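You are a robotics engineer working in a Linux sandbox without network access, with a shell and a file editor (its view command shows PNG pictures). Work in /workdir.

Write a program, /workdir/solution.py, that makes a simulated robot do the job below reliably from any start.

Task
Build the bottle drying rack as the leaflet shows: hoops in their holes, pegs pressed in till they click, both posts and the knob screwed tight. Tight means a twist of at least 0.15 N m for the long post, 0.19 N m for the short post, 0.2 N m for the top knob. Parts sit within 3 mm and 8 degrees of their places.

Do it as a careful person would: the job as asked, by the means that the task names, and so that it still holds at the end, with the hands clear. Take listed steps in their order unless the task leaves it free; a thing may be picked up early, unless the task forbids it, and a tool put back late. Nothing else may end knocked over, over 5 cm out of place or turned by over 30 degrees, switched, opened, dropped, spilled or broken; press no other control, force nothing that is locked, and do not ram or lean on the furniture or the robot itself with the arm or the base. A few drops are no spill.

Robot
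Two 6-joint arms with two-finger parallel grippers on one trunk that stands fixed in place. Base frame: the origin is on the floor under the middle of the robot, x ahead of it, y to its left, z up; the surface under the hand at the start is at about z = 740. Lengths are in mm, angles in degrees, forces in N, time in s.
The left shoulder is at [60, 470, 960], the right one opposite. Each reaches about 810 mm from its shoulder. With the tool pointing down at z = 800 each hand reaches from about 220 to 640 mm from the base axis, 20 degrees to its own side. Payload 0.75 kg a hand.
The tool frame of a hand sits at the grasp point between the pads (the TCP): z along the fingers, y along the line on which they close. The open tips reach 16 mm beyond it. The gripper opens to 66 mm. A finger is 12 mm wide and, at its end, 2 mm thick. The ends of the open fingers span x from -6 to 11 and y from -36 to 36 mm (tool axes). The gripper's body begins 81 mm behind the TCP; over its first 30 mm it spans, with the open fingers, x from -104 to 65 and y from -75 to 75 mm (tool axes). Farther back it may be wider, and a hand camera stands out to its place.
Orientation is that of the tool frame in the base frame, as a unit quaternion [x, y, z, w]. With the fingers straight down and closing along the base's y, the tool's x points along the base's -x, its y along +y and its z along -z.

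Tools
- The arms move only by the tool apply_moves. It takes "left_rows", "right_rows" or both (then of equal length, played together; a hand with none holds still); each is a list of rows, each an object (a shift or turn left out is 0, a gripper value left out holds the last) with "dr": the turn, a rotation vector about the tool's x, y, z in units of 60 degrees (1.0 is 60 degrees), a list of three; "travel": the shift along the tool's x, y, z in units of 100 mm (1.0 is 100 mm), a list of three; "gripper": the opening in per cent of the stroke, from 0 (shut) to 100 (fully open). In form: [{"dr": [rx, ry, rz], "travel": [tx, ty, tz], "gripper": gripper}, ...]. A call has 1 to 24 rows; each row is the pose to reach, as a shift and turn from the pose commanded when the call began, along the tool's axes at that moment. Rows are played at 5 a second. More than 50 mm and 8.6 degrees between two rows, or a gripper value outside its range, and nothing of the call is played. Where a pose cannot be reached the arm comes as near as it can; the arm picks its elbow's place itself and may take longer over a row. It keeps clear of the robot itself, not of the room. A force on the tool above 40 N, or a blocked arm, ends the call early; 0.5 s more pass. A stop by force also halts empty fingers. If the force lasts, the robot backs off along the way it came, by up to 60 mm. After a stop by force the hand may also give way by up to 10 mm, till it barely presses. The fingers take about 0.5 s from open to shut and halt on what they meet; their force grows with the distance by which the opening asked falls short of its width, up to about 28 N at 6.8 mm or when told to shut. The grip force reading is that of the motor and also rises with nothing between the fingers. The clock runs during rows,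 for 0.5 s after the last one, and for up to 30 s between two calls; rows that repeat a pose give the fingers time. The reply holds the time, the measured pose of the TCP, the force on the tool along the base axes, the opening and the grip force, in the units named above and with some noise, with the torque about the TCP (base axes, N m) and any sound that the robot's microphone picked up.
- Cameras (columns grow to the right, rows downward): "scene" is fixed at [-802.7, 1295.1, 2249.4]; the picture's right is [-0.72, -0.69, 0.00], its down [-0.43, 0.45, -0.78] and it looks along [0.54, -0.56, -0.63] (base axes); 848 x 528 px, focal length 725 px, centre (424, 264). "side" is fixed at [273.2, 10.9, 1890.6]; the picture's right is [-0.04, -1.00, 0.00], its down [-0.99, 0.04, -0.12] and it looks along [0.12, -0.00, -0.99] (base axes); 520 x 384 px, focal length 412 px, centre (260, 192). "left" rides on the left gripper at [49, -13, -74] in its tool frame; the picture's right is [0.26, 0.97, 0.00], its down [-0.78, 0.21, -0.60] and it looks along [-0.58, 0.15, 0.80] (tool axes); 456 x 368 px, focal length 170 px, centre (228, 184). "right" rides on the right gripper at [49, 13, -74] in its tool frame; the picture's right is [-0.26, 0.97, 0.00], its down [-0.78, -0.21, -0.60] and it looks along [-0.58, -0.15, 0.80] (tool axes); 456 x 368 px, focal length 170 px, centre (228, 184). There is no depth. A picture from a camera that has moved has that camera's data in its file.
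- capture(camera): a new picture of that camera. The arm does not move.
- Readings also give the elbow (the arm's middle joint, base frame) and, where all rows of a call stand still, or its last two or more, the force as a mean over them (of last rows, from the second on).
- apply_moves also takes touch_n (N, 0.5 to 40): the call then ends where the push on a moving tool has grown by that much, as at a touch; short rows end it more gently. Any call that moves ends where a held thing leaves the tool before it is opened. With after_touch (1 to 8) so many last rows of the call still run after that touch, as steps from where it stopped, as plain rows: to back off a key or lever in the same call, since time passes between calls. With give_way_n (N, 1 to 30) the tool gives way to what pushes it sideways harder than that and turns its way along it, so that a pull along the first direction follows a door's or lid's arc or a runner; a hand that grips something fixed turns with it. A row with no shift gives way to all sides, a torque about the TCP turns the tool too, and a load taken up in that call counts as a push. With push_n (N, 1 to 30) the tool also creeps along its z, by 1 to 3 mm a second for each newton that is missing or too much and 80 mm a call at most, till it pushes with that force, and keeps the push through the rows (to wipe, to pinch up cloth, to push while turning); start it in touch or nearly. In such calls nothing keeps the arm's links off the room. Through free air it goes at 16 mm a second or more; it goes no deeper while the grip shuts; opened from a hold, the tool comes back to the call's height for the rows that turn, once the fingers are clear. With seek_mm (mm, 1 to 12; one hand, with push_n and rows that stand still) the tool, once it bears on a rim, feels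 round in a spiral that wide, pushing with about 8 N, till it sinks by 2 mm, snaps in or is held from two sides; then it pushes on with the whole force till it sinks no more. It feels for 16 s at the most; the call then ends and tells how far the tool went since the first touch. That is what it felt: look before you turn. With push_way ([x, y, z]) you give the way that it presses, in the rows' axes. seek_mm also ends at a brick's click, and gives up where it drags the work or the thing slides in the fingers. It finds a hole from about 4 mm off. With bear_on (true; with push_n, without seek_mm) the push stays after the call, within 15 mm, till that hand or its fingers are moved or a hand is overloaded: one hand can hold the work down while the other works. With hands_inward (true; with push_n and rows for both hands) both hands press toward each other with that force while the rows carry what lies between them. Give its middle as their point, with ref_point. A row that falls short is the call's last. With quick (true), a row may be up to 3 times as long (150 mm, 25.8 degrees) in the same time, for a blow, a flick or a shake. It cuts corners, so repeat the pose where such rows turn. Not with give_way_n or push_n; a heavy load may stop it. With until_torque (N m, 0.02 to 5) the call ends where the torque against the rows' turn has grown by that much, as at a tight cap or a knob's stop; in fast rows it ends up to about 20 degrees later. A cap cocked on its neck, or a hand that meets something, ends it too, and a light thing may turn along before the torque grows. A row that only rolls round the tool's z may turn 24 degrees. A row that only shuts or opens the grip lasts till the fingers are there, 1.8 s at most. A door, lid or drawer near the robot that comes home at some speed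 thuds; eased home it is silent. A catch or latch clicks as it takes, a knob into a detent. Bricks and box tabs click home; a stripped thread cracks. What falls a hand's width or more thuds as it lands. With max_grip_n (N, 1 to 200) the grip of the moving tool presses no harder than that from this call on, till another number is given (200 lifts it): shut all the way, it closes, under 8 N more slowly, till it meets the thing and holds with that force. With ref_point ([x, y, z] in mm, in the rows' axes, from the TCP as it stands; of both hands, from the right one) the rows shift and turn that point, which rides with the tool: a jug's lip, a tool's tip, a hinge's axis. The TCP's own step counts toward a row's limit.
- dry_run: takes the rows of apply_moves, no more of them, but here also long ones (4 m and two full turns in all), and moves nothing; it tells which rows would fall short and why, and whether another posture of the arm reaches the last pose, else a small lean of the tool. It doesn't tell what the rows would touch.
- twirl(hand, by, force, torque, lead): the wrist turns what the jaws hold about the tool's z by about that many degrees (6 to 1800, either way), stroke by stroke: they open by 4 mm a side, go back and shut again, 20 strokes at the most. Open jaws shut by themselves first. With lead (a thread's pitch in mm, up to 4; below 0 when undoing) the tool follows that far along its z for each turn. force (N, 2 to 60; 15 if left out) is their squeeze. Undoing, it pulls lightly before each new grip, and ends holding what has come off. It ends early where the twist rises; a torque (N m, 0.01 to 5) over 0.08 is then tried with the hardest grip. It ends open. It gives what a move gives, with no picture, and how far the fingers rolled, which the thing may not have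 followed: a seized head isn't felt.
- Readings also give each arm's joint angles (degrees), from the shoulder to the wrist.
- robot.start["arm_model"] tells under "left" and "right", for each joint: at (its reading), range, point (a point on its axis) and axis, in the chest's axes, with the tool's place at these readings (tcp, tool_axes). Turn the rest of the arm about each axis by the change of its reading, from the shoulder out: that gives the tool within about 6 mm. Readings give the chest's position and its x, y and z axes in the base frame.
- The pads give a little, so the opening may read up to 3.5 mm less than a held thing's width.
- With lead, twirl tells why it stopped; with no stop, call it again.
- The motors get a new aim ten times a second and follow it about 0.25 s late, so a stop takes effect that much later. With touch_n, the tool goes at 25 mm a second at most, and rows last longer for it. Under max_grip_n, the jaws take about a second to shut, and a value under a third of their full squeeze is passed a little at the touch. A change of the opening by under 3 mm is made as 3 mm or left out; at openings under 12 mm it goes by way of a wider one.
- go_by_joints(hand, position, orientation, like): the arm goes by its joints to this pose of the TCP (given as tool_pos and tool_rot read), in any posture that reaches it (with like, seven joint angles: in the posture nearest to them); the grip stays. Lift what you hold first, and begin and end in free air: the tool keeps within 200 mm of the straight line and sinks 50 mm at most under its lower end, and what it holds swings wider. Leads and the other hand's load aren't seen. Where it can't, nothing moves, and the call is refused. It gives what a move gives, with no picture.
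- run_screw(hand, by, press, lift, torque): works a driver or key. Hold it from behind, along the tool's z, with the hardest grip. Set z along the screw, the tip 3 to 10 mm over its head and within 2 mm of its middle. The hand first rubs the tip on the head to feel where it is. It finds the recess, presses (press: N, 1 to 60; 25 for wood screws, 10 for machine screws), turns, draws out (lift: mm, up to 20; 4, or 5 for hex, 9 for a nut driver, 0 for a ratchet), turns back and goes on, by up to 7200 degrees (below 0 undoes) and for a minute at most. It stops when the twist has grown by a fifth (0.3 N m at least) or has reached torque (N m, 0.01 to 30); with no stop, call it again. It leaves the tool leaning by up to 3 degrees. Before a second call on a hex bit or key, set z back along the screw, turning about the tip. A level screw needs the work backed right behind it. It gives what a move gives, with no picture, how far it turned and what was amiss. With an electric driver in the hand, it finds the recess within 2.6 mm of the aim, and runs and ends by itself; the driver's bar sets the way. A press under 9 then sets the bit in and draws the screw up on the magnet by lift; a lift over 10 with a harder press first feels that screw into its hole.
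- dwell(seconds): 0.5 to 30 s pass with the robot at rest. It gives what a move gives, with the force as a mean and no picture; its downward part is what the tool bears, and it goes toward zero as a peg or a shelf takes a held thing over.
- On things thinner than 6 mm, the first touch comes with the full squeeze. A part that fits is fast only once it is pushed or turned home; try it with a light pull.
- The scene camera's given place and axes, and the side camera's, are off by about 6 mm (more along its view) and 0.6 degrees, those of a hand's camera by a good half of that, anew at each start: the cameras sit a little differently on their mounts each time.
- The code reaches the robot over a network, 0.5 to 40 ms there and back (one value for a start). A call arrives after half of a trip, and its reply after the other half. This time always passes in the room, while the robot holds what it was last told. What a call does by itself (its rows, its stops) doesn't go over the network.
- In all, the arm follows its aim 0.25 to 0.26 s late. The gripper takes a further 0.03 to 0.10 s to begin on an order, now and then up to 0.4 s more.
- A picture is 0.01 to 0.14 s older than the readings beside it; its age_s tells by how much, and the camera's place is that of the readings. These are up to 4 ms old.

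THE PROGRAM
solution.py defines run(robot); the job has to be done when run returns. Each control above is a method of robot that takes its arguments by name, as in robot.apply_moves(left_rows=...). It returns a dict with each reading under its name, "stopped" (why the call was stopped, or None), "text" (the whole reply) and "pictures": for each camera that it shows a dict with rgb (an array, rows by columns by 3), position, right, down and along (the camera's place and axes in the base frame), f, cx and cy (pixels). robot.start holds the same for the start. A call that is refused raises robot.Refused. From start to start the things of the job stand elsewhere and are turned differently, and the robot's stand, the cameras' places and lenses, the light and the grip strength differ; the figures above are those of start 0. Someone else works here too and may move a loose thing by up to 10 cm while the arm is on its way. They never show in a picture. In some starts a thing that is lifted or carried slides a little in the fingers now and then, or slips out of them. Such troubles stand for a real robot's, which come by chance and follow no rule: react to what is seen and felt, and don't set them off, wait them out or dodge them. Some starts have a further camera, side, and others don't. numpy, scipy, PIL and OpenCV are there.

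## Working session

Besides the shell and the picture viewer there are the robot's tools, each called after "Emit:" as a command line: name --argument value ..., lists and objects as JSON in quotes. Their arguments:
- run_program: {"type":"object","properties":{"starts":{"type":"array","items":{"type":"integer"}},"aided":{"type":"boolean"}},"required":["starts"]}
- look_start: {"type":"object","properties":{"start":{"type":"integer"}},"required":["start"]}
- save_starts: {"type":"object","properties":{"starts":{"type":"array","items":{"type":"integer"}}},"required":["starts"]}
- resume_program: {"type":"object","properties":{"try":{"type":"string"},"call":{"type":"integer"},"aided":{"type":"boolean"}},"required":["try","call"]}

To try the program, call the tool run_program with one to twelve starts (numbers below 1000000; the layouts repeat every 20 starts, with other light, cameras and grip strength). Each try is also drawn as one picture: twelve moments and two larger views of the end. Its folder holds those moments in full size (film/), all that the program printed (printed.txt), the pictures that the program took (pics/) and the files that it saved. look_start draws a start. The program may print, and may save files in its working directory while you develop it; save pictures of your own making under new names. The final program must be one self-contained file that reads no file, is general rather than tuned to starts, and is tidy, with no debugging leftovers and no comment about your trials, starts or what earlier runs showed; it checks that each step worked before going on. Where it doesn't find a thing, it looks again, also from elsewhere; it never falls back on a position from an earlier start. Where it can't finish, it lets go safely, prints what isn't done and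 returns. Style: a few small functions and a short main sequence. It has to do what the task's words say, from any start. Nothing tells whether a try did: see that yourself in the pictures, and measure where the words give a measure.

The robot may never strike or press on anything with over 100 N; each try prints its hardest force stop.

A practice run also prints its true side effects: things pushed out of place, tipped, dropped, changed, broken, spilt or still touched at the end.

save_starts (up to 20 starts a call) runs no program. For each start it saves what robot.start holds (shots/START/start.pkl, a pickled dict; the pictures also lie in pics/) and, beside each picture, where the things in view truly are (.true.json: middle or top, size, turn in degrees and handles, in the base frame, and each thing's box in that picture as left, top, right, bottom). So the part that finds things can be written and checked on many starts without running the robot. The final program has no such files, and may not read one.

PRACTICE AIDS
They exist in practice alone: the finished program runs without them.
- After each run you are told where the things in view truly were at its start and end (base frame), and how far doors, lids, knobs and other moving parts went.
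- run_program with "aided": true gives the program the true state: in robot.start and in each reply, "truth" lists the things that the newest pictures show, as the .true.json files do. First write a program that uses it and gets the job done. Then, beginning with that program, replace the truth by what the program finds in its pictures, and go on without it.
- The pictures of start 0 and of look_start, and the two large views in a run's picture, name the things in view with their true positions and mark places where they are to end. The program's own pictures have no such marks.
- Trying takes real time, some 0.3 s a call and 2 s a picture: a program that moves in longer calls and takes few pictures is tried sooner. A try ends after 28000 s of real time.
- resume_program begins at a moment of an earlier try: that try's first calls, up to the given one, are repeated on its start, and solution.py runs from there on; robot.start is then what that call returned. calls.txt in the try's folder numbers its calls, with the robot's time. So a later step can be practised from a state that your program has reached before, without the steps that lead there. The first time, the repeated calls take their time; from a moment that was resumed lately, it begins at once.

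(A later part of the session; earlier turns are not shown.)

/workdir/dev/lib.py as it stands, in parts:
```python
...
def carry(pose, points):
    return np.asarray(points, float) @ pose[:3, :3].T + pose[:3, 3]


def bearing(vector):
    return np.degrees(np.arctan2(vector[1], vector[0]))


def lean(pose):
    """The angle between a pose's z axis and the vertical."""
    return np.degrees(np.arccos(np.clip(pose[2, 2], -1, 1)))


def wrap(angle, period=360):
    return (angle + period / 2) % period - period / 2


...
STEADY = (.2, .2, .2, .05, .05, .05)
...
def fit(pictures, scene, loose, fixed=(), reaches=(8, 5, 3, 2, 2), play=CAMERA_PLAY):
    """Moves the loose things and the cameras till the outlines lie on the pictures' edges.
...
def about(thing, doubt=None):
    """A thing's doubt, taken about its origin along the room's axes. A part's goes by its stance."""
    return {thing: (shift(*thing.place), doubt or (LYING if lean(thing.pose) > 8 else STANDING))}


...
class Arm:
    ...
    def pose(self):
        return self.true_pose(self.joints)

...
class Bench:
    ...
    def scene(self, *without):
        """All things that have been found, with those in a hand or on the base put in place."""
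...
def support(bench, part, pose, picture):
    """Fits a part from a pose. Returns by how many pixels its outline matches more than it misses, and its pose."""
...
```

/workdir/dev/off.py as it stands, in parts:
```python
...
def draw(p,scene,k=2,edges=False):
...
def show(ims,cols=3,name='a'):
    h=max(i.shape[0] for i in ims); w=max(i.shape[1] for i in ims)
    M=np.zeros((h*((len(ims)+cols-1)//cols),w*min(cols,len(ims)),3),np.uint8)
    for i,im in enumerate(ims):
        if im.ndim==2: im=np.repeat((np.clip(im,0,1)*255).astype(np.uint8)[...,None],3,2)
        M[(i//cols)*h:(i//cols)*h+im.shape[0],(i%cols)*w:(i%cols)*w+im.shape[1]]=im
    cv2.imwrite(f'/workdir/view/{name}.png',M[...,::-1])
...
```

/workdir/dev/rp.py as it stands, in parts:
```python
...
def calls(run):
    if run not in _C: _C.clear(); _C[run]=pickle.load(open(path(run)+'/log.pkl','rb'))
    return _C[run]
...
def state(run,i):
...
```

Emit:
run_program --starts '[273,283,264,271,278,296]' --aided true

```text
start 273: the program ran to its end; ended at 2123 s after 1254 calls; force stops 0; side effects: none; picture: runs/030_start273/film.png
truly, at the start (base frame, mm): rack base middle [390.0, -33.0, 755.0], turned -78.0 degrees; lid hoop middle [323.0, 378.0, 783.0], turned -89.0 degrees; lid hoop middle [324.0, 308.0, 783.0], turned -89.0 degrees; lid hoop middle [326.0, 238.0, 783.0], turned -89.0 degrees; yellow crown middle [390.0, -313.0, 761.0], turned 28.0 degrees; blue crown middle [355.0, -435.0, 761.0], turned -90.0 degrees; long green peg middle [488.0, 382.0, 817.0], turned -89.0 degrees; long green peg middle [489.0, 312.0, 817.0], turned -89.0 degrees; long green peg middle [491.0, 242.0, 817.0], turned -89.0 degrees; short orange peg middle [418.0, 380.0, 789.0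], turned -89.0 degrees; short orange peg middle [419.0, 310.0, 789.0], turned -89.0 degrees; short orange peg middle [421.0, 240.0, 789.0], turned -89.0 degrees; long post middle [475.0, -295.0, 804.0], turned -90.0 degrees; short post middle [353.0, -567.0, 753.0], turned -6.0 degrees; top knob middle [475.0, -445.0, 761.0], turned -90.0 degrees; peg insert middle [394.0, 310.0, 749.0], turned -89.0 degrees
truly, at the end (base frame, mm): rack base middle [376.0, -29.0, 755.0], turned -129.0 degrees; lid hoop middle [302.0, -46.0, 795.0], turned -129.0 degrees; lid hoop middle [276.0, -77.0, 795.0], turned -129.0 degrees; lid hoop middle [251.0, -108.0, 795.0], turned -129.0 degrees; yellow crown middle [341.0, -136.0, 868.0], turned 145.0 degrees; blue crown middle [341.0, -135.0, 937.0], turned -37.0 degrees; long green peg middle [489.0, 383.0, 817.0], turned -89.0 degrees; long green peg middle [465.0, 2.0, 829.0], turned -126.0 degrees; long green peg middle [424.0, -48.0, 829.0], turned 76.0 degrees; short orange peg middle [432.0, 112.0, 801.0], turned -117.0 degrees; short orange peg middle [391.0, 62.0, 801.0], turned -124.0 degrees; short orange peg middle [350.0, 11.0, 802.0], turned -124.0 degrees; long post middle [341.0, -135.0, 817.0], turned 18.0 degrees; short post middle [341.0, -135.0, 906.0], turned -134.0 degrees; top knob middle [341.0, -135.0, 951.0], turned 104.0 degrees; tree insert middle [390.0, -370.0, 744.0], turned -90.0 degrees
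press_peg: dropped
press_peg: the green peg does not go in
press_peg: the green peg does not go in
press_peg: the green peg does not click
press_peg: the green peg does not click
press_peg: the green peg is not where it was seen
press_peg: the green peg lies the other way round
set_crown: dropped
screw_on: the short post is not where it was seen
screw_on: the right hand is held up
screw_on: dropped

start 283: the program ran to its end; ended at 1590 s after 927 calls; force stops 0; side effects: none; picture: runs/030_start283/film.png
truly, at the start (base frame, mm): rack base middle [498.0, -58.0, 755.0], turned 92.0 degrees; lid hoop middle [343.0, 339.0, 783.0], turned -84.0 degrees; lid hoop middle [350.0, 269.0, 783.0], turned -84.0 degrees; lid hoop middle [358.0, 199.0, 783.0], turned -84.0 degrees; yellow crown middle [392.0, -361.0, 761.0], turned -43.0 degrees; blue crown middle [405.0, -485.0, 761.0], turned -90.0 degrees; long green peg middle [507.0, 357.0, 817.0], turned -84.0 degrees; long green peg middle [514.0, 288.0, 817.0], turned -84.0 degrees; long green peg middle [522.0, 218.0, 817.0], turned -84.0 degrees; short orange peg middle [437.0, 349.0, 789.0], turned -84.0 degrees; short orange peg middle [445.0, 280.0, 789.0], turned -84.0 degrees; short orange peg middle [453.0, 210.0, 789.0], turned -84.0 degrees; long post middle [525.0, -345.0, 804.0], turned -90.0 degrees; short post middle [326.0, -581.0, 753.0], turned -30.0 degrees; top knob middle [593.0, -282.0, 756.0], turned 116.0 degrees; peg insert middle [420.0, 277.0, 749.0], turned -84.0 degrees
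truly, at the end (base frame, mm): rack base middle [400.0, -74.0, 755.0], turned -71.0 degrees; lid hoop middle [400.0, -221.0, 795.0], turned 109.0 degrees; lid hoop middle [388.0, -183.0, 795.0], turned 109.0 degrees; lid hoop middle [375.0, -145.0, 795.0], turned 109.0 degrees; yellow crown middle [471.0, -161.0, 868.0], turned -71.0 degrees; blue crown middle [472.0, -161.0, 937.0], turned -71.0 degrees; long green peg middle [401.0, 80.0, 829.0], turned -117.0 degrees; long green peg middle [422.0, 18.0, 829.0], turned -126.0 degrees; long green peg middle [443.0, -44.0, 829.0], turned 155.0 degrees; short orange peg middle [311.0, 49.0, 801.0], turned -122.0 degrees; short orange peg middle [332.0, -12.0, 801.0], turned -114.0 degrees; short orange peg middle [353.0, -74.0, 802.0], turned -114.0 degrees; long post middle [471.0, -161.0, 817.0], turned 72.0 degrees; short post middle [471.0, -161.0, 906.0], turned 56.0 degrees; top knob middle [471.0, -161.0, 951.0], turned 167.0 degrees; tree insert middle [440.0, -420.0, 744.0], turned -90.0 degrees
press_peg: dropped
screw_on: dropped
set_crown: dropped

start 264: the program ran to its end; ended at 1217 s after 698 calls; force stops 0; side effects: none; picture: runs/030_start264/film.png
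truly, at the start (base frame, mm): rack base middle [382.0, 35.0, 755.0], turned -93.0 degrees; lid hoop middle [293.0, 451.0, 783.0], turned -88.0 degrees; lid hoop middle [295.0, 381.0, 783.0], turned -88.0 degrees; lid hoop middle [297.0, 311.0, 783.0], turned -88.0 degrees; yellow crown middle [335.0, -275.0, 761.0], turned -90.0 degrees; blue crown middle [355.0, -385.0, 761.0], turned -90.0 degrees; long green peg middle [458.0, 455.0, 817.0], turned -88.0 degrees; long green peg middle [460.0, 385.0, 817.0], turned -88.0 degrees; long green peg middle [462.0, 315.0, 817.0], turned -88.0 degrees; short orange peg middle [388.0, 453.0, 789.0], turned -88.0 degrees; short orange peg middle [390.0, 383.0, 789.0], turned -88.0 degrees; short orange peg middle [392.0, 313.0, 789.0], turned -88.0 degrees; long post middle [475.0, -245.0, 804.0], turned -90.0 degrees; short post middle [595.0, -288.0, 753.0], turned 132.0 degrees; top knob middle [361.0, -499.0, 756.0], turned 97.0 degrees; peg insert middle [365.0, 383.0, 749.0], turned -88.0 degrees
truly, at the end (base frame, mm): rack base middle [344.0, 46.0, 755.0], turned -103.0 degrees; lid hoop middle [284.0, -3.0, 795.0], turned -103.0 degrees; lid hoop middle [276.0, -41.0, 795.0], turned -103.0 degrees; lid hoop middle [266.0, -80.0, 795.0], turned -103.0 degrees; yellow crown middle [360.0, -66.0, 850.0], turned 78.0 degrees; blue crown middle [359.0, -65.0, 937.0], turned -16.0 degrees; long green peg middle [425.0, 176.0, 829.0], turned -120.0 degrees; long green peg middle [410.0, 112.0, 829.0], turned -103.0 degrees; long green peg middle [396.0, 49.0, 829.0], turned -134.0 degrees; short orange peg middle [332.0, 197.0, 801.0], turned -133.0 degrees; short orange peg middle [317.0, 134.0, 802.0], turned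 -135.0 degrees; short orange peg middle [303.0, 70.0, 801.0], turned 74.0 degrees; long post middle [359.0, -66.0, 817.0], turned 80.0 degrees; short post middle [359.0, -66.0, 906.0], turned 0.0 degrees; top knob middle [359.0, -66.0, 951.0], turned -72.0 degrees; peg insert middle [363.0, 383.0, 749.0], turned -89.0 degrees
press_peg: dropped
screw_on: dropped
set_crown: dropped

start 271: the program ran to its end; ended at 1123 s after 667 calls; force stops 0; side effects: dr knob on the floor; picture: runs/030_start271/film.png
truly, at the start (base frame, mm): rack base middle [407.0, 87.0, 755.0], turned -88.0 degrees; lid hoop middle [295.0, 482.0, 783.0], turned -91.0 degrees; lid hoop middle [294.0, 412.0, 783.0], turned -91.0 degrees; lid hoop middle [293.0, 342.0, 783.0], turned -91.0 degrees; yellow crown middle [344.0, -204.0, 761.0], turned 69.0 degrees; blue crown middle [382.0, -326.0, 761.0], turned 161.0 degrees; long green peg middle [460.0, 480.0, 817.0], turned -91.0 degrees; long green peg middle [459.0, 410.0, 817.0], turned -91.0 degrees; long green peg middle [458.0, 340.0, 817.0], turned -91.0 degrees; short orange peg middle [390.0, 481.0, 789.0], turned -91.0 degrees; short orange peg middle [389.0, 411.0, 789.0], turned -91.0 degrees; short orange peg middle [388.0, 341.0, 789.0], turned -91.0 degrees; long post middle [475.0, -195.0, 804.0], turned -90.0 degrees; short post middle [563.0, -27.0, 753.0], turned -108.0 degrees; top knob middle [393.0, -461.0, 756.0], turned 123.0 degrees; peg insert middle [364.0, 411.0, 749.0], turned -91.0 degrees
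truly, at the end (base frame, mm): rack base middle [319.0, 55.0, 755.0], turned -98.0 degrees; lid hoop middle [264.0, 2.0, 795.0], turned -98.0 degrees; lid hoop middle [258.0, -38.0, 795.0], turned -98.0 degrees; lid hoop middle [252.0, -77.0, 795.0], turned -98.0 degrees; yellow crown middle [343.0, -54.0, 868.0], turned 83.0 degrees; blue crown middle [343.0, -56.0, 937.0], turned -96.0 degrees; long green peg middle [389.0, 191.0, 829.0], turned -162.0 degrees; long green peg middle [380.0, 127.0, 829.0], turned -147.0 degrees; long green peg middle [370.0, 62.0, 829.0], turned -135.0 degrees; short orange peg middle [295.0, 205.0, 801.0], turned -142.0 degrees; short orange peg middle [286.0, 140.0, 803.0], turned -145.0 degrees; short orange peg middle [276.0, 76.0, 801.0], turned -124.0 degrees; long post middle [343.0, -55.0, 817.0], turned 3.0 degrees; short post middle [343.0, -55.0, 906.0], turned 56.0 degrees; top knob middle [603.0, -803.0, 16.0], turned 127.0 degrees; peg insert middle [362.0, 412.0, 749.0], turned -91.0 degrees
press_peg: dropped
set_crown: dropped
screw_on: dropped
screw_on: no top knob is to be seen
screw_on: no top knob is to be seen
screw_on: no top knob is to be seen
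screw_on: no top knob is to be seen
Not done: screw_on failed 5 times. Not in place: [top knob]

start 278: the program ran to its end; ended at 1280 s after 746 calls; force stops 0; side effects: none; picture: runs/030_start278/film.png
truly, at the start (base frame, mm): rack base middle [436.0, 30.0, 755.0], turned -87.0 degrees; lid hoop middle [323.0, 428.0, 783.0], turned -88.0 degrees; lid hoop middle [326.0, 358.0, 783.0], turned -88.0 degrees; lid hoop middle [328.0, 288.0, 783.0], turned -88.0 degrees; yellow crown middle [392.0, -279.0, 761.0], turned -89.0 degrees; blue crown middle [352.0, -369.0, 761.0], turned -91.0 degrees; long green peg middle [488.0, 434.0, 817.0], turned -88.0 degrees; long green peg middle [491.0, 364.0, 817.0], turned -88.0 degrees; long green peg middle [493.0, 294.0, 817.0], turned -88.0 degrees; short orange peg middle [418.0, 431.0, 789.0], turned -88.0 degrees; short orange peg middle [421.0, 361.0, 789.0], turned -88.0 degrees; short orange peg middle [423.0, 291.0, 789.0], turned -88.0 degrees; long post middle [473.0, -230.0, 804.0], turned -91.0 degrees; short post middle [406.0, -465.0, 753.0], turned -163.0 degrees; top knob middle [340.0, -486.0, 756.0], turned -23.0 degrees; peg insert middle [396.0, 360.0, 749.0], turned -88.0 degrees
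truly, at the end (base frame, mm): rack base middle [353.0, 28.0, 755.0], turned -111.0 degrees; lid hoop middle [289.0, -12.0, 795.0], turned -110.0 degrees; lid hoop middle [275.0, -49.0, 795.0], turned -110.0 degrees; lid hoop middle [261.0, -87.0, 795.0], turned -110.0 degrees; yellow crown middle [354.0, -84.0, 868.0], turned -20.0 degrees; blue crown middle [354.0, -84.0, 937.0], turned -21.0 degrees; long green peg middle [451.0, 146.0, 829.0], turned -112.0 degrees; long green peg middle [428.0, 85.0, 829.0], turned -115.0 degrees; long green peg middle [405.0, 24.0, 829.0], turned -141.0 degrees; short orange peg middle [362.0, 179.0, 802.0], turned -130.0 degrees; short orange peg middle [339.0, 119.0, 802.0], turned -128.0 degrees; short orange peg middle [316.0, 58.0, 802.0], turned -7.0 degrees; long post middle [354.0, -84.0, 817.0], turned -14.0 degrees; short post middle [354.0, -84.0, 906.0], turned 63.0 degrees; top knob middle [354.0, -84.0, 951.0], turned -25.0 degrees; peg insert middle [394.0, 361.0, 749.0], turned -88.0 degrees
press_peg: dropped
press_peg: the left arm stopped in row 21 (left hand): the held thing left the tool; the commanded pose is now the measured one
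set_crown: dropped
screw_on: dropped

start 296: the program ran to its end; ended at 1337 s after 782 calls; force stops 0; side effects: none; picture: runs/030_start296/film.png
truly, at the start (base frame, mm): rack base middle [506.0, -49.0, 755.0], turned -94.0 degrees; lid hoop middle [421.0, 401.0, 783.0], turned -104.0 degrees; lid hoop middle [404.0, 333.0, 783.0], turned -104.0 degrees; lid hoop middle [388.0, 265.0, 783.0], turned -104.0 degrees; yellow crown middle [483.0, -331.0, 761.0], turned 171.0 degrees; blue crown middle [455.0, -435.0, 761.0], turned -90.0 degrees; long green peg middle [582.0, 361.0, 817.0], turned -104.0 degrees; long green peg middle [565.0, 293.0, 817.0], turned -104.0 degrees; long green peg middle [548.0, 225.0, 817.0], turned -104.0 degrees; short orange peg middle [514.0, 378.0, 789.0], turned -104.0 degrees; short orange peg middle [497.0, 310.0, 789.0], turned -104.0 degrees; short orange peg middle [480.0, 242.0, 789.0], turned -104.0 degrees; long post middle [575.0, -295.0, 804.0], turned -90.0 degrees; short post middle [575.0, -370.0, 784.0], turned -90.0 degrees; top knob middle [658.0, -109.0, 756.0], turned -148.0 degrees; peg insert middle [472.0, 316.0, 749.0], turned -104.0 degrees
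truly, at the end (base frame, mm): rack base middle [425.0, 2.0, 755.0], turned -114.0 degrees; lid hoop middle [359.0, -34.0, 795.0], turned -114.0 degrees; lid hoop middle [342.0, -71.0, 795.0], turned 66.0 degrees; lid hoop middle [326.0, -107.0, 795.0], turned -114.0 degrees; yellow crown middle [420.0, -110.0, 868.0], turned -112.0 degrees; blue crown middle [420.0, -110.0, 937.0], turned -23.0 degrees; long green peg middle [529.0, 114.0, 829.0], turned -130.0 degrees; long green peg middle [503.0, 55.0, 829.0], turned -114.0 degrees; long green peg middle [477.0, -5.0, 829.0], turned -128.0 degrees; short orange peg middle [442.0, 153.0, 801.0], turned -126.0 degrees; short orange peg middle [416.0, 93.0, 801.0], turned -133.0 degrees; short orange peg middle [390.0, 33.0, 802.0], turned 134.0 degrees; long post middle [420.0, -110.0, 817.0], turned 8.0 degrees; short post middle [420.0, -110.0, 906.0], turned 26.0 degrees; top knob middle [420.0, -110.0, 951.0], turned 128.0 degrees; tree insert middle [490.0, -370.0, 744.0], turned -90.0 degrees
press_peg: dropped
screw_on: dropped
set_crown: dropped
```

```bash
cd /workdir && grep -n "SABOTAGE\|TROUBLE\|recover\|locate_parts" runs/030_start273/log.txt | cut -c1-230 | head -60; echo; grep -A22 "SABOTAGE yellow" runs/030_start264/log.txt | cut -c1-200; grep "misfit.*crown" runs/030_start264/log.txt | cut -c1-200
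```

```text
2:  47    84   locate_parts -> [('short post', array([ 306., -566.,  755.,  -80.,   91.]))] base [389.7 -38.  740.  -79.1   0. ] cpu25
163: 264   459    SABOTAGE green peg [447. -19. 884.]
165: 266   462   TROUBLE in travel dropped
166: 266   462  recover 1
168: 299   518   locate_parts -> [('green peg', array([ 531., -138.,  746.,  108.,   79.])), ('short post', array([ 305., -568.,  754., -112.,   89.]))] base [ 384.4  -25.3  739.6 -126.9    0.3] cpu6
169: 299   518  recover -> ok cpu7
255: 399   656  TROUBLE in press_peg the green peg does not go in
256: 399   656  recover 2
257: 405   670  recover -> ok 
331: 491   775  TROUBLE in press_peg the green peg does not go in
332: 491   775  recover 3
338: 536   856   locate_parts -> [('green peg', array([ 624., -518.,  745., -162.,   87.])), ('short post', array([ 305., -567.,  755., -136.,   89.]))] base [ 384.6  -25.1  739.7 -126.9    0.3] cpu5
339: 536   856  recover -> ok cpu6
385: 590   945  TROUBLE in press_peg the green peg does not click
386: 590   945  recover 4
387: 596   960  recover -> ok 
401: 612   986  TROUBLE in press_peg the green peg does not click
402: 612   986  SABOTAGE skip press_peg
412: 629  1026   TROUBLE in pick the green peg is not where it was seen
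413: 629  1026  recover 1
414: 661  1080   locate_parts -> [('green peg', array([ 672., -521.,  743., -178.,   86.])), ('short post', array([ 305., -567.,  754.,  -93.,   90.]))] base [ 384.5  -25.4  739.6 -126.9    0.3] cpu4
415: 661  1080  recover -> ok cpu5
419: 664  1094   TROUBLE in pick the green peg lies the other way round
420: 664  1094  recover 2
421: 697  1154   locate_parts -> [('green peg', array([ 531., -507.,  752.,  -83.,   93.])), ('short post', array([ 305., -567.,  754.,  -64.,   91.]))] base [ 384.7  -25.3  740.  -126.9    0.3] cpu4
422: 697  1154  recover -> ok cpu6
539: 835  1386    SABOTAGE yellow crown [ 380. -210.  891.]
542: 837  1389   TROUBLE in travel dropped
543: 837  1389  recover 1
544: 869  1442   locate_parts -> [('short post', array([ 305., -567.,  753.,  -98.,   90.]))] base [ 380.5  -29.6  739.7 -128.1    0.1] cpu6
545: 869  1442  recover -> ok cpu7
568: 892  1486     TROUBLE in pick the short post is not where it was seen
569: 892  1486  recover 1
572: 924  1540   locate_parts -> [('short post', array([ 357., -192.,  767.,  -84.,   93.]))] base [ 380.5  -29.7  739.7 -128.1    0.2] cpu49
573: 924  1540  recover -> ok cpu50
580: 930  1580     TROUBLE in pick the right hand is held up
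581: 930  1580  recover 2
583: 963  1636   locate_parts -> [('short post', array([ 205., -584.,  752., -175.,   93.]))] base [ 378.8  -28.6  739.7 -128.8    0.2] cpu6
584: 963  1636  recover -> ok cpu8
599: 976  1666       SABOTAGE short post [ 448. -372.  859.]
601: 978  1668      TROUBLE in travel dropped
602: 978  1668  recover 3
604:1011  1726   locate_parts -> [('short post', array([ 476., -376.,  760.,   93.,   90.]))] base [ 378.5  -28.6  739.7 -128.8    0.2] cpu5
605:1011  1726  recover -> ok cpu7

 424   739    SABOTAGE yellow crown [378. -68. 915.]
 425   740    grip ('tips', array([898.6, 898.9]))
 426   742   TROUBLE in travel dropped
 426   742  recover 1
 458   797    hunt -> ('yellow crown', '0.43', array([ 412., -131.,  766.,   52.,   16.]), [([410.0, -132.0, 764.0], 52.0, 166)]) cpu5
 458   797    hunt -> ('yellow crown', '0.43', array([ 412., -131.,  766.,   52.,   16.]), [([410.0, -132.0, 764.0], 52.0, 166)]) cpu5
 458   797   locate_parts -> [('yellow crown', array([ 412., -131.,  766.,   52.,   16.])), ('short post', array([ 569., -313.,  753.,  -49.,   90.]))] base [ 352.5   51.3  740.1 -100.2    0.1] cpu12
 458   797  recover -> ok cpu14
 458   797   pick ('right', 'yellow crown', array([ 412.3, -131.3,  765.5,  -37.3,   16.5]), 'tilt 0', array([ 2.,  0., 18.]))
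 460   815    glance yellow crown 0.56/243 d[ 0.2 -1.4  2.3  3. ]
 462   817    glance yellow crown 0.55/510 d[ 0.  -0.1  0.1  0.5]
 463   819    grip ('tips', array([770.1, 769.1]))
 465   822   pick -> F [ 0.1 -0.6 -2.7] T 0.00 open 30.7 
 465   822   pecks yellow crown
 467   826   glance rack base 0.93/309 d[-0.6  0.2 -0.1  0.2]
 467   826   check_grip -> ('yellow crown 0.26/183 d[2.7 0.  0.  2.2]', 'slid', array([-1.1,  0.1, -0.8]), '2') 
 469   830   glance rack base 0.92/280 d[ 0.2 -0.   0.   0. ]
 469   830   check_grip -> ('yellow crown 0.27/182 d[2.9 0.3 0.9 3.6]', 'slid', array([-0.1,  0.1,  0. ]), '0') 
 470   834   push foot [ 0.7  0.  27.1]
 471   836   push -> foot [ 0.8  0.2 25. ]F [ 1.3 -0.8 11.1] T 0.07 open 30.7 
 472   837   press -> 4 foot [ 0.9  0.4 25. ]F [-2.1 -2.3  6.3] T 0.03 open 30.7 
 473   838   press -> 6 foot [ 0.8  0.6 25. ]F [-1.2 -3.3  8.1] T 0.03 open 30.7 
 474   839   press -> 5 foot [-1.4 -0.1 17.9]F [2.1 1.2 1.2] T -0.03 open 30.7 
 479   846   misfit -> ('yellow crown', np.float64(105.0), (array([ 0.2, -0.1,  0.5, -0.8, -0. , -0.5]), 'mid 0.2'), '0.54/240', []) 
 598  1048   misfit -> ('blue crown', np.float64(105.00000000000001), (array([-0.6,  0.5, -0.5, -0. ,  0.5, -3.7]), 'mid -0.5'), '0.88/187', [('b', -2.0)]) 
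```

```bash
cd /workdir && sed -n '169,215p;335,430p' runs/030_start273/log.txt | cut -c1-170
```

```text
 299   518  recover -> ok cpu7
 299   518   plan -> none cpu5
 299   518   pick ('right', 'green peg', array([ 530.7, -138.1,  746. ,   34.6,   79.3]), 'tilt 55', array([-12.,   0.,  49.]))
 302   538    glance green peg 0.85/75 d[-0.   0.4 -0.5  3.4]
 304   539    glance green peg 0.88/225 d[ 1.2 -2.1 -1.7  1.8]
 305   541    push 
 306   542    push -> F [-2.4 -3.   0.6] T 0.00 open 27.7 
 306   542    push 
 307   543    push -> F [-2.6 -4.   2.2] T -0.08 open 27.7 
 307   543    push 
 308   544    push -> F [-0.7 -1.6  1.1] T -0.02 open 27.7 
 308   544    grip ('tips', array([757.8, 743.7]))
 310   548   pick -> F [ 1.4  1.4 -1.8] T 0.02 open 11.2 
 310   548   pecks green peg
 313   555   glance rack base 0.89/436 d[2.3 0.8 0.3 0.2]
 313   555   check_grip -> ('green peg 0.81/78 d[-0.4 -0.2 -0.   1.1]', 'slid', array([0.1, 0.4, 0. ]), '1') 
 315   556   glance rack base 0.96/416 d[-0.1 -0.4  0.2  0.1]
 315   556   check_grip -> ('green peg 0.83/76 d[-0.7  0.8  0.2  0.5]', 'slid', array([1. , 0.1, 0.2]), '0') 
 316   558   push foot [ 0.4  1.  14.2]
 317   559   push -> foot [ 2.1  1.5 11. ]F [-5.6 -2.3  3.7] T -0.04 open 11.2 
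 318   560   press -> 4 foot [ 1.7  0.6 11. ]F [6.  5.2 1.6] T 0.04 open 11.2 
 319   562   press -> 7 foot [ 1.6  0.6 10.8]F [-2.2 -2.8  8.7] T -0.02 open 11.2 
 320   563   press -> 10 foot [ 1.7  0.8 10.9]F [4.8 3.3 6.6] T 0.00 open 11.2 
 323   566   glance rack base 0.95/404 d[0.3 0.5 0.2 0.1]
 323   566   check_grip -> ('green peg 0.77/78 d[-0.4 -0.   0.1  0.3]', 'slid', array([0.2, 0.3, 0.1]), '0') 
 325   568   glance rack base 0.96/414 d[-0.2 -0.2 -0.2  0. ]
 325   568   check_grip -> ('green peg 0.86/74 d[-0.6  0.6  0.2  0.4]', 'slid', array([0.8, 0.1, 0.2]), '0') 
 328   572   push foot [-0.5  0.8 14.2]
 329   574   push -> foot [ 1.  2. 11.]F [-4.3 -3.2  2.5] T 0.01 open 11.2 
 330   575   press -> 4 foot [ 1.2  2.1 11. ]F [5.8 4.2 1.9] T -0.01 open 11.2 
 331   576   press -> 7 foot [ 1.   1.6 10.8]F [0.2 1.4 3. ] T -0.03 open 11.2 
 332   577   press -> 10 foot [ 0.9  1.5 10.8]F [1.9 2.3 5.5] T 0.00 open 11.2 
 335   580   glance rack base 0.94/397 d[0.1 0.1 0.1 0. ]
 335   580   check_grip -> ('green peg 0.83/77 d[ 0.1 -0.2 -0.1  0.1]', 'slid', array([-0.3,  0.1, -0.1]), '0') 
 337   582   glance rack base 0.96/412 d[-0.   0.1 -0.1  0.1]
 337   582   check_grip -> ('green peg 0.84/74 d[ 0.  -0.2 -0.   0.2]', 'slid', array([-0.1,  0.1, -0. ]), '0') 
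 340   586   push foot [-1.3  2.5 15. ]
 341   588   push -> foot [ 0.2  2.9 11.3]F [-4.9 -4.4  3.4] T -0.01 open 11.2 
 342   589   press -> 4 foot [ 0.2  3.1 11.2]F [4.8 2.4 7.4] T 0.03 open 11.2 
 343   590   press -> 7 foot [-2.2  1.5  9.2]F [4.  2.2 2.7] T -0.03 open 11.2 
 344   591   press -> 10 foot [-2.5  1.6  8.6]F [-6.3 -4.6 12.1] T 0.01 open 11.2 
 347   594   glance rack base 0.93/403 d[-0.1 -0.2  0.   0.1]
 347   594   check_grip -> ('green peg 0.84/75 d[ 0.1 -0.1 -0.1  0.2]', 'slid', array([-0.2, -0. , -0.1]), '0') 
 349   596   glance rack base 0.96/417 d[-0.1 -0.1 -0.1  0.1]
 349   596   check_grip -> ('green peg 0.89/73 d[ 0.  -0.1 -0.   0.1]', 'slid', array([-0.1,  0.1, -0. ]), '0') 
 350   598   push foot [ 1.6 -1.3 14.3]
 351   599   push -> foot [ 1.4 -1.9 11.1]F [-5.1 -4.5  4.8] T -0.03 open 11.2 
 502   800    push foot [ 181.5 -475.9  -11. ]
 503   801    push -> foot [ 181.5 -476.6  -16.7]F [-1.9 -0.3  3.5] T 0.01 open 11.2 
 506   806   put_down -> done 
 536   856   locate_parts -> [('green peg', array([ 624., -518.,  745., -162.,   87.])), ('short post', array([ 305., -567.,  755., -136.,   89.]))] base [ 384.6  -25.1  
 536   856  recover -> ok cpu6
 536   856   plan -> none 
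 536   856   pick ('right', 'green peg', array([ 624.3, -517.5,  744.9,   96.4,   87.2]), 'tilt 48', array([-11.,   0., 105.]))
 539   870    glance green peg 0.68/79 d[-10.6  -1.6   4.1   1.1]
 541   872    glance green peg 0.71/151 d[ 0.  -0.2  0.1  0.4]
 544   876    push 
 545   877    push -> F [-0.3  1.   1.5] T 0.00 open 28.1 
 545   877    push 
 546   878    push -> F [-3.1  0.7  1.8] T -0.01 open 28.1 
 546   878    push 
 547   879    push -> F [-6.8 -0.3  5.8] T -0.07 open 28.1 
 547   879    grip ('tips', array([752.4, 746. ]))
 549   882   pick -> F [ 2.9  0.4 -3.1] T 0.01 open 11.5 
 549   882   pecks green peg
 552   890   glance rack base 0.92/273 d[1.6 0.2 0.  0.2]
 552   890   check_grip -> ('green peg 0.06/64 d[-0.1 -1.   0.2  0.3]', 'slid', array([-3. , -0.1, -1.8]), '2') 
 554   893   glance rack base 0.93/292 d[ 0.2 -0.1 -0.   0.2]
 554   893   check_grip -> ('green peg 0.03/63 d[-0.2  0.1  0.1  0.5]', 'slid', array([-0.7, -0. ,  0.2]), '0') 
 557   899   push foot [ 1.1  2.8 18.9]
 558   900   push -> foot [ 1.5  4.1 18.8]F [ 1.1 -0.1 16.5] T 0.07 open 11.5 
 559   902   press -> 4 foot [-0.4 -3.1 18.9]F [2.8 3.2 7.8] T 0.00 open 11.5 
 560   903   press -> 7 foot [ 1.4 -2.8 18.6]F [-3.2 -2.8 16.6] T 0.03 open 11.5 
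 561   904   press -> 10 foot [ 2.1 -0.8 18.3]F [-1.4 -2.3 18.9] T -0.06 open 11.5 
 564   907   glance rack base 0.89/247 d[-0.1 -0.1 -0.   0.1]
 564   907   check_grip -> ('green peg 0.03/63 d[-0.4  0.2  0.2  0.9]', 'slid', array([-0.2, -0.1, -0.5]), '0') 
 566   911   glance rack base 0.90/292 d[-0.2 -0.1 -0.1  0.1]
 566   911   check_grip -> ('green peg 0.05/62 d[-0.3  0.2  0.1  0.7]', 'slid', array([-1.9,  0.1,  0.6]), '1') 
 570   918   push foot [ 0.3  4.2 18.3]
 571   920   push -> foot [ 1.5  4.7 18.1]F [-2.  -0.2 17.4] T 0.11 open 11.5 
 572   921   press -> 4 foot [-0.7 -0.4 18.2]F [2.5 3.3 8.9] T -0.02 open 11.5 
 573   922   press -> 7 foot [ 1.6  1.2 18. ]F [-3.  -1.3 17.3] T -0.04 open 11.5 
 574   923   press -> 10 foot [ 1.  -1.7 17.8]F [ 1.7  2.  15. ] T 0.03 open 11.5 
 577   927   glance rack base 0.89/247 d[ 0.2  0.1 -0.   0. ]
 577   927   check_grip -> ('green peg 0.05/64 d[-0.3 -0.   0.1  0.7]', 'slid', array([-0.,  0.,  0.]), '0') 
 579   930   glance rack base 0.89/278 d[ 0.1 -0.1  0.   0.1]
 579   930   check_grip -> ('green peg 0.05/64 d[-0.4 -0.   0.2  0.7]', 'slid', array([-5.5,  0.3, -5.1]), '2') 
 581   935   push foot [-0.5  2.3 15.1]
 582   936   push -> foot [-0.4  2.5  8.8]F [0.  0.8 2.2] T 0.07 open 11.5 
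 583   938   press -> 4 foot [-1.1 -1.6  2.3]F [ 0.8 -0.6  0.7] T 0.03 open 11.5 
 584   939   press -> 10 foot [-0.9 -1.  -0.7]F [-3.3 -3.3 11.1] T -0.03 open 11.5 
 585   940   press -> 13 foot [ 0.2  0.4 -1. ]F [-0.3 -0.7 15.4] T 0.07 open 11.5 
 586   941   press -> 16 foot [ 0.3  0.8 -1. ]F [ 0.5 -1.6 20.5] T 0.08 open 11.5 
 587   942   press -> 19 foot [ 0.1  0.9 -1.1]F [-0.8 -2.5 22.9] T 0.00 open 11.5 
 588   943   press -> 22 foot [ 0.1  1.  -1.2]F [ 1.3 -2.  26.3] T 0.08 open 11.5 
 589   944   press -> 25 foot [ 0.4  1.  -1.5]F [-0.1 -1.1 27.1] T 0.09 open 11.5 
 590   945   press -> 28 foot [-1.1 -2.7 -6.5]F [ 0.4 -2.  26.2] T 0.02 open 11.2 
 590   945  TROUBLE in press_peg the green peg does not click
 590   945  recover 4
 596   960  recover -> ok 
 596   960   pecks green peg
 599   967   glance rack base 0.83/61 d[-2.1 -2.   0.1  0. ]
 599   967   check_grip -> ('green peg 0.15/55 d[-1.9  3.  -0.1  1. ]', 'slid', array([ 0.,  0., -0.]), '0') 
 601   970   glance rack base 0.73/66 d[ 0.3 -0.3  0.2  0.2]
 601   970   check_grip -> ('green peg 0.13/53 d[-3.8  4.3 -0.6  1.6]', 'slid', array([ 0.,  0., -0.]), '0') 
 605   978   push foot [ 0.  -0.3 12.9]
 606   979   push -> foot [ 0.2 -0.   9.9]F [-2.1 -1.9  0.7] T -0.01 open 11.2 
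 607   980   press -> 4 foot [-2.4  0.2  3.8]F [-1.9 -6.   1.6] T 0.01 open 11.2 
 608   982   press -> 10 foot [-4.5 -0.3 -6.4]F [-0.7  0.7  6.3] T 0.01 open 11.2 
 609   983   press -> 13 foot [-0.6 -0.1 -6.7]F [-2.8  0.9 16.4] T -0.10 open 11.5 
 610   984   press -> 16 foot [ 0.4  1.  -7. ]F [-4.3 -5.9 17.7] T -0.07 open 11.5 
 611   985   press -> 19 foot [-0.2  0.5 -6.9]F [ 0.   3.  15.8] T -0.07 open 11.5 
 612   986   press -> 22 foot [-0.5  0.7 -7.1]F [-3.5 -2.4 24.8] T -0.09 open 11.5 
 612   986  TROUBLE in press_peg the green peg does not click
 612   986  SABOTAGE skip press_peg
 616   998  put_down [ 665.7 -523.4  742.1  175.1   53. ]
 618  1002   check_grip -> ('green peg 0.29/52 d[ 4.4 -1.2  3.3  1.3]', 'slid', array([ 0.,  0., -0.]), '0') 
 619  1005   push foot [ 232.4 -477.4   -6.2]
 620  1007   push -> foot [ 235.  -476.3  -18.8]F [-2.3 -0.4  5.3] T -0.05 open 11.2 
 623  1011  put_down -> done 
 627  1020   best_pulls -> ((0, 1, 0.7), array([ 383.8,  -27.4,  740. , -127.1,    0.4]), array([0. , 1.2, 0. ]), 0) 
 627  1020   plan -> none 
 627  1020   pick ('right', 'green peg', array([ 665.4, -521.6,  735.2,  175. ,   52.9]), 'tilt 32', array([ 0.,  0., 95.]))
 629  1026    glance green peg 0.45/58 d[ 7.2 -1.2  1.5  6.8]
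 629  1026   TROUBLE in pick the green peg is not where it was seen
 629  1026  recover 1
 661  1080   locate_parts -> [('green peg', array([ 672., -521.,  743., -178.,   86.])), ('short post', array([ 305., -567.,  754.,  -93.,   90.]))] base [ 384.5  -25.4  
 661  1080  recover -> ok cpu5
 661  1080   plan -> none 
 661  1080   pick ('right', 'green peg', array([ 672. , -520.9,  743.5,   98.7,   86.3]), 'tilt 55', array([-12.,   0.,  49.]))
 664  1094    glance green peg 0.78/171 d[ 3.5 -2.   4.1  4.1]
 664  1094   TROUBLE in pick the green peg lies the other way round
 664  1094  recover 2
 697  1154   locate_parts -> [('green peg', array([ 531., -507.,  752.,  -83.,   93.])), ('short post', array([ 305., -567.,  754.,  -64.,   91.]))] base [ 384.7  -25.3  
 697  1154  recover -> ok cpu6
 697  1154   best_pulls -> ((0, 1, 0.7), array([ 384.7,  -25.3,  740. , -126.9,    0.3]), array([0., 0., 0.]), 0) 
 697  1154   plan -> none 
 697  1154   plan -> none 
 697  1154    plan -> none 
 697  1154    pick ('right', 'green peg', array([ 530.8, -507.4,  752.3, -152. ,   93. ]), 'tilt 100', array([-12.,   0.,  93.]))
 699  1167     glance green peg 1.00/79 d[-9.6 -1.4  6.2  1.4]
 701  1168     glance green peg 1.00/162 d[-1.2  0.4  0.3  0.2]
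 702  1170     push 
```

```bash
cd /workdir/dev && cat > x13.py <<'E'
from rp import *
run='030_start273'; C=calls(run); ims=[]
for i in (539,541,554,315):
    B,a,p=state(run,i); ims.append(draw(p,B.scene(),k=1.5)); 
    part=a.held or [q for q in B.pegs['green'] if q.seat is None and lean(q.pose)>45][0]
    print(i,carry(part.pose,(0,0,71)),part.pose[:3,2]*100,[(t['centre'],t['yaw'],t['tilt']) for t in p.truth if 'green' in t['name']])
    if i==539:
        g=glance
        view=copy.copy(p); print(fit([view],B.scene(),about(part),(),(7,5,3,2,2),STEADY)); print(fit([view],B.scene(),about(part),(),(24,18,12,7,5,3,2,2),STEADY))
        for e in part.ends: s=support(B,part,part.pose@e,view); print(s[0],carry(s[1],(0,0,71)))
for i in range(313,400):
    if C[i][0]=='capture':
        B,a,p=state(run,i); B.scene(); part=a.held
        t=min([t for t in p.truth if 'green' in t['name']],key=lambda t:norm(t['centre']-carry(part.pose,(0,0,71)))); b=[t for t in p.truth if 'base' in t['name']][0]
        print(i,t['centre']-carry(part.pose,(0,0,71)),t['tilt'],'%.1f'%lean(part.pose),b['centre']-carry(B.base.pose,(0,0,15)),'%.1f'%wrap(b['yaw']-bearing(B.base.pose[:,0])))
show(ims,2)
E
python3 x13.py
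```

```text
539 [ 553.7 -511.4  748.4] [-99.5   8.5   4.9] [([490.0, 383.0, 817.0], -89.0, 0), ([491.0, 313.0, 817.0], -89.0, 0), ([561.0, -504.0, 748.0], -94.0, 91)]
{green peg: (0.6363636363636364, 77)}
{green peg: (0.7051282051282052, 78)}
108.8889139490075 [ 542.9 -512.8  754. ]
92.48198373922652 [ 538.7 -512.4  754.9]
541 [ 543.1 -512.9  753.8] [-99.4   8.7   6.8] [([490.0, 383.0, 817.0], -89.0, 0), ([491.0, 313.0, 817.0], -89.0, 0), ([561.0, -504.0, 748.0], -94.0, 91)]
554 [434.2 -43.5 848.2] [ -1.2  -0.3 100. ] [([490.0, 383.0, 817.0], -89.0, 0), ([491.0, 313.0, 817.0], -89.0, 0), ([433.0, -33.0, 841.0], -170.0, 179)]
315 [436.3 -44.  846.4] [ -1.4  -0.1 100. ] [([490.0, 383.0, 817.0], -89.0, 0), ([491.0, 313.0, 817.0], -89.0, 0), ([434.0, -37.0, 847.0], -146.0, 176)]
313 [-2.4  8.   0.5] 175 0.9 [0.6 5.3 0.4] 0.9
315 [-2.3  7.   0.6] 176 0.8 [-1.7  4.6  0.1] 1.1
323 [-2.6  6.1  0.2] 176 0.4 [-1.5  4.9 -0. ] 1.2
325 [-2.4  6.8  0.8] 176 1.2 [-1.8  4.5 -0.2] 1.2
335 [-2.2  5.8 -0.3] 176 0.1 [-1.6  4.7 -0. ] 1.2
337 [-1.6  5.7  0.9] 176 0.6 [-1.7  4.6 -0.1] 1.2
347 [-2.2  6.5  0.7] 176 0.3 [-1.7  4.5 -0.1] 1.2
349 [-1.9  6.2  1. ] 176 1.4 [-1.6  4.7 -0.1] 1.1
357 [-1.4  6.   0.6] 176 0.5 [-1.5  4.8 -0. ] 1.2
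359 [-1.8  6.3  0.4] 176 1.2 [-1.7  4.5 -0.1] 1.3
367 [-1.3  5.9  0.1] 175 0.5 [-1.4  4.7  0. ] 1.2
369 [-2.1  6.7 -0.1] 175 1.4 [-1.7  5.1 -0.1] 1.2
377 [-1.6  6.4  0.3] 176 0.2 [-1.6  4.8 -0.1] 1.2
379 [-1.4  6.5  0.2] 175 0.8 [-1.5  4.6 -0. ] 1.2
387 [-1.5  6.  -0.1] 175 0.3 [-1.6  4.7  0.1] 1.3
389 [-1.4  6.7  0.9] 176 1.2 [-1.6  4.7 -0.1] 1.1
```

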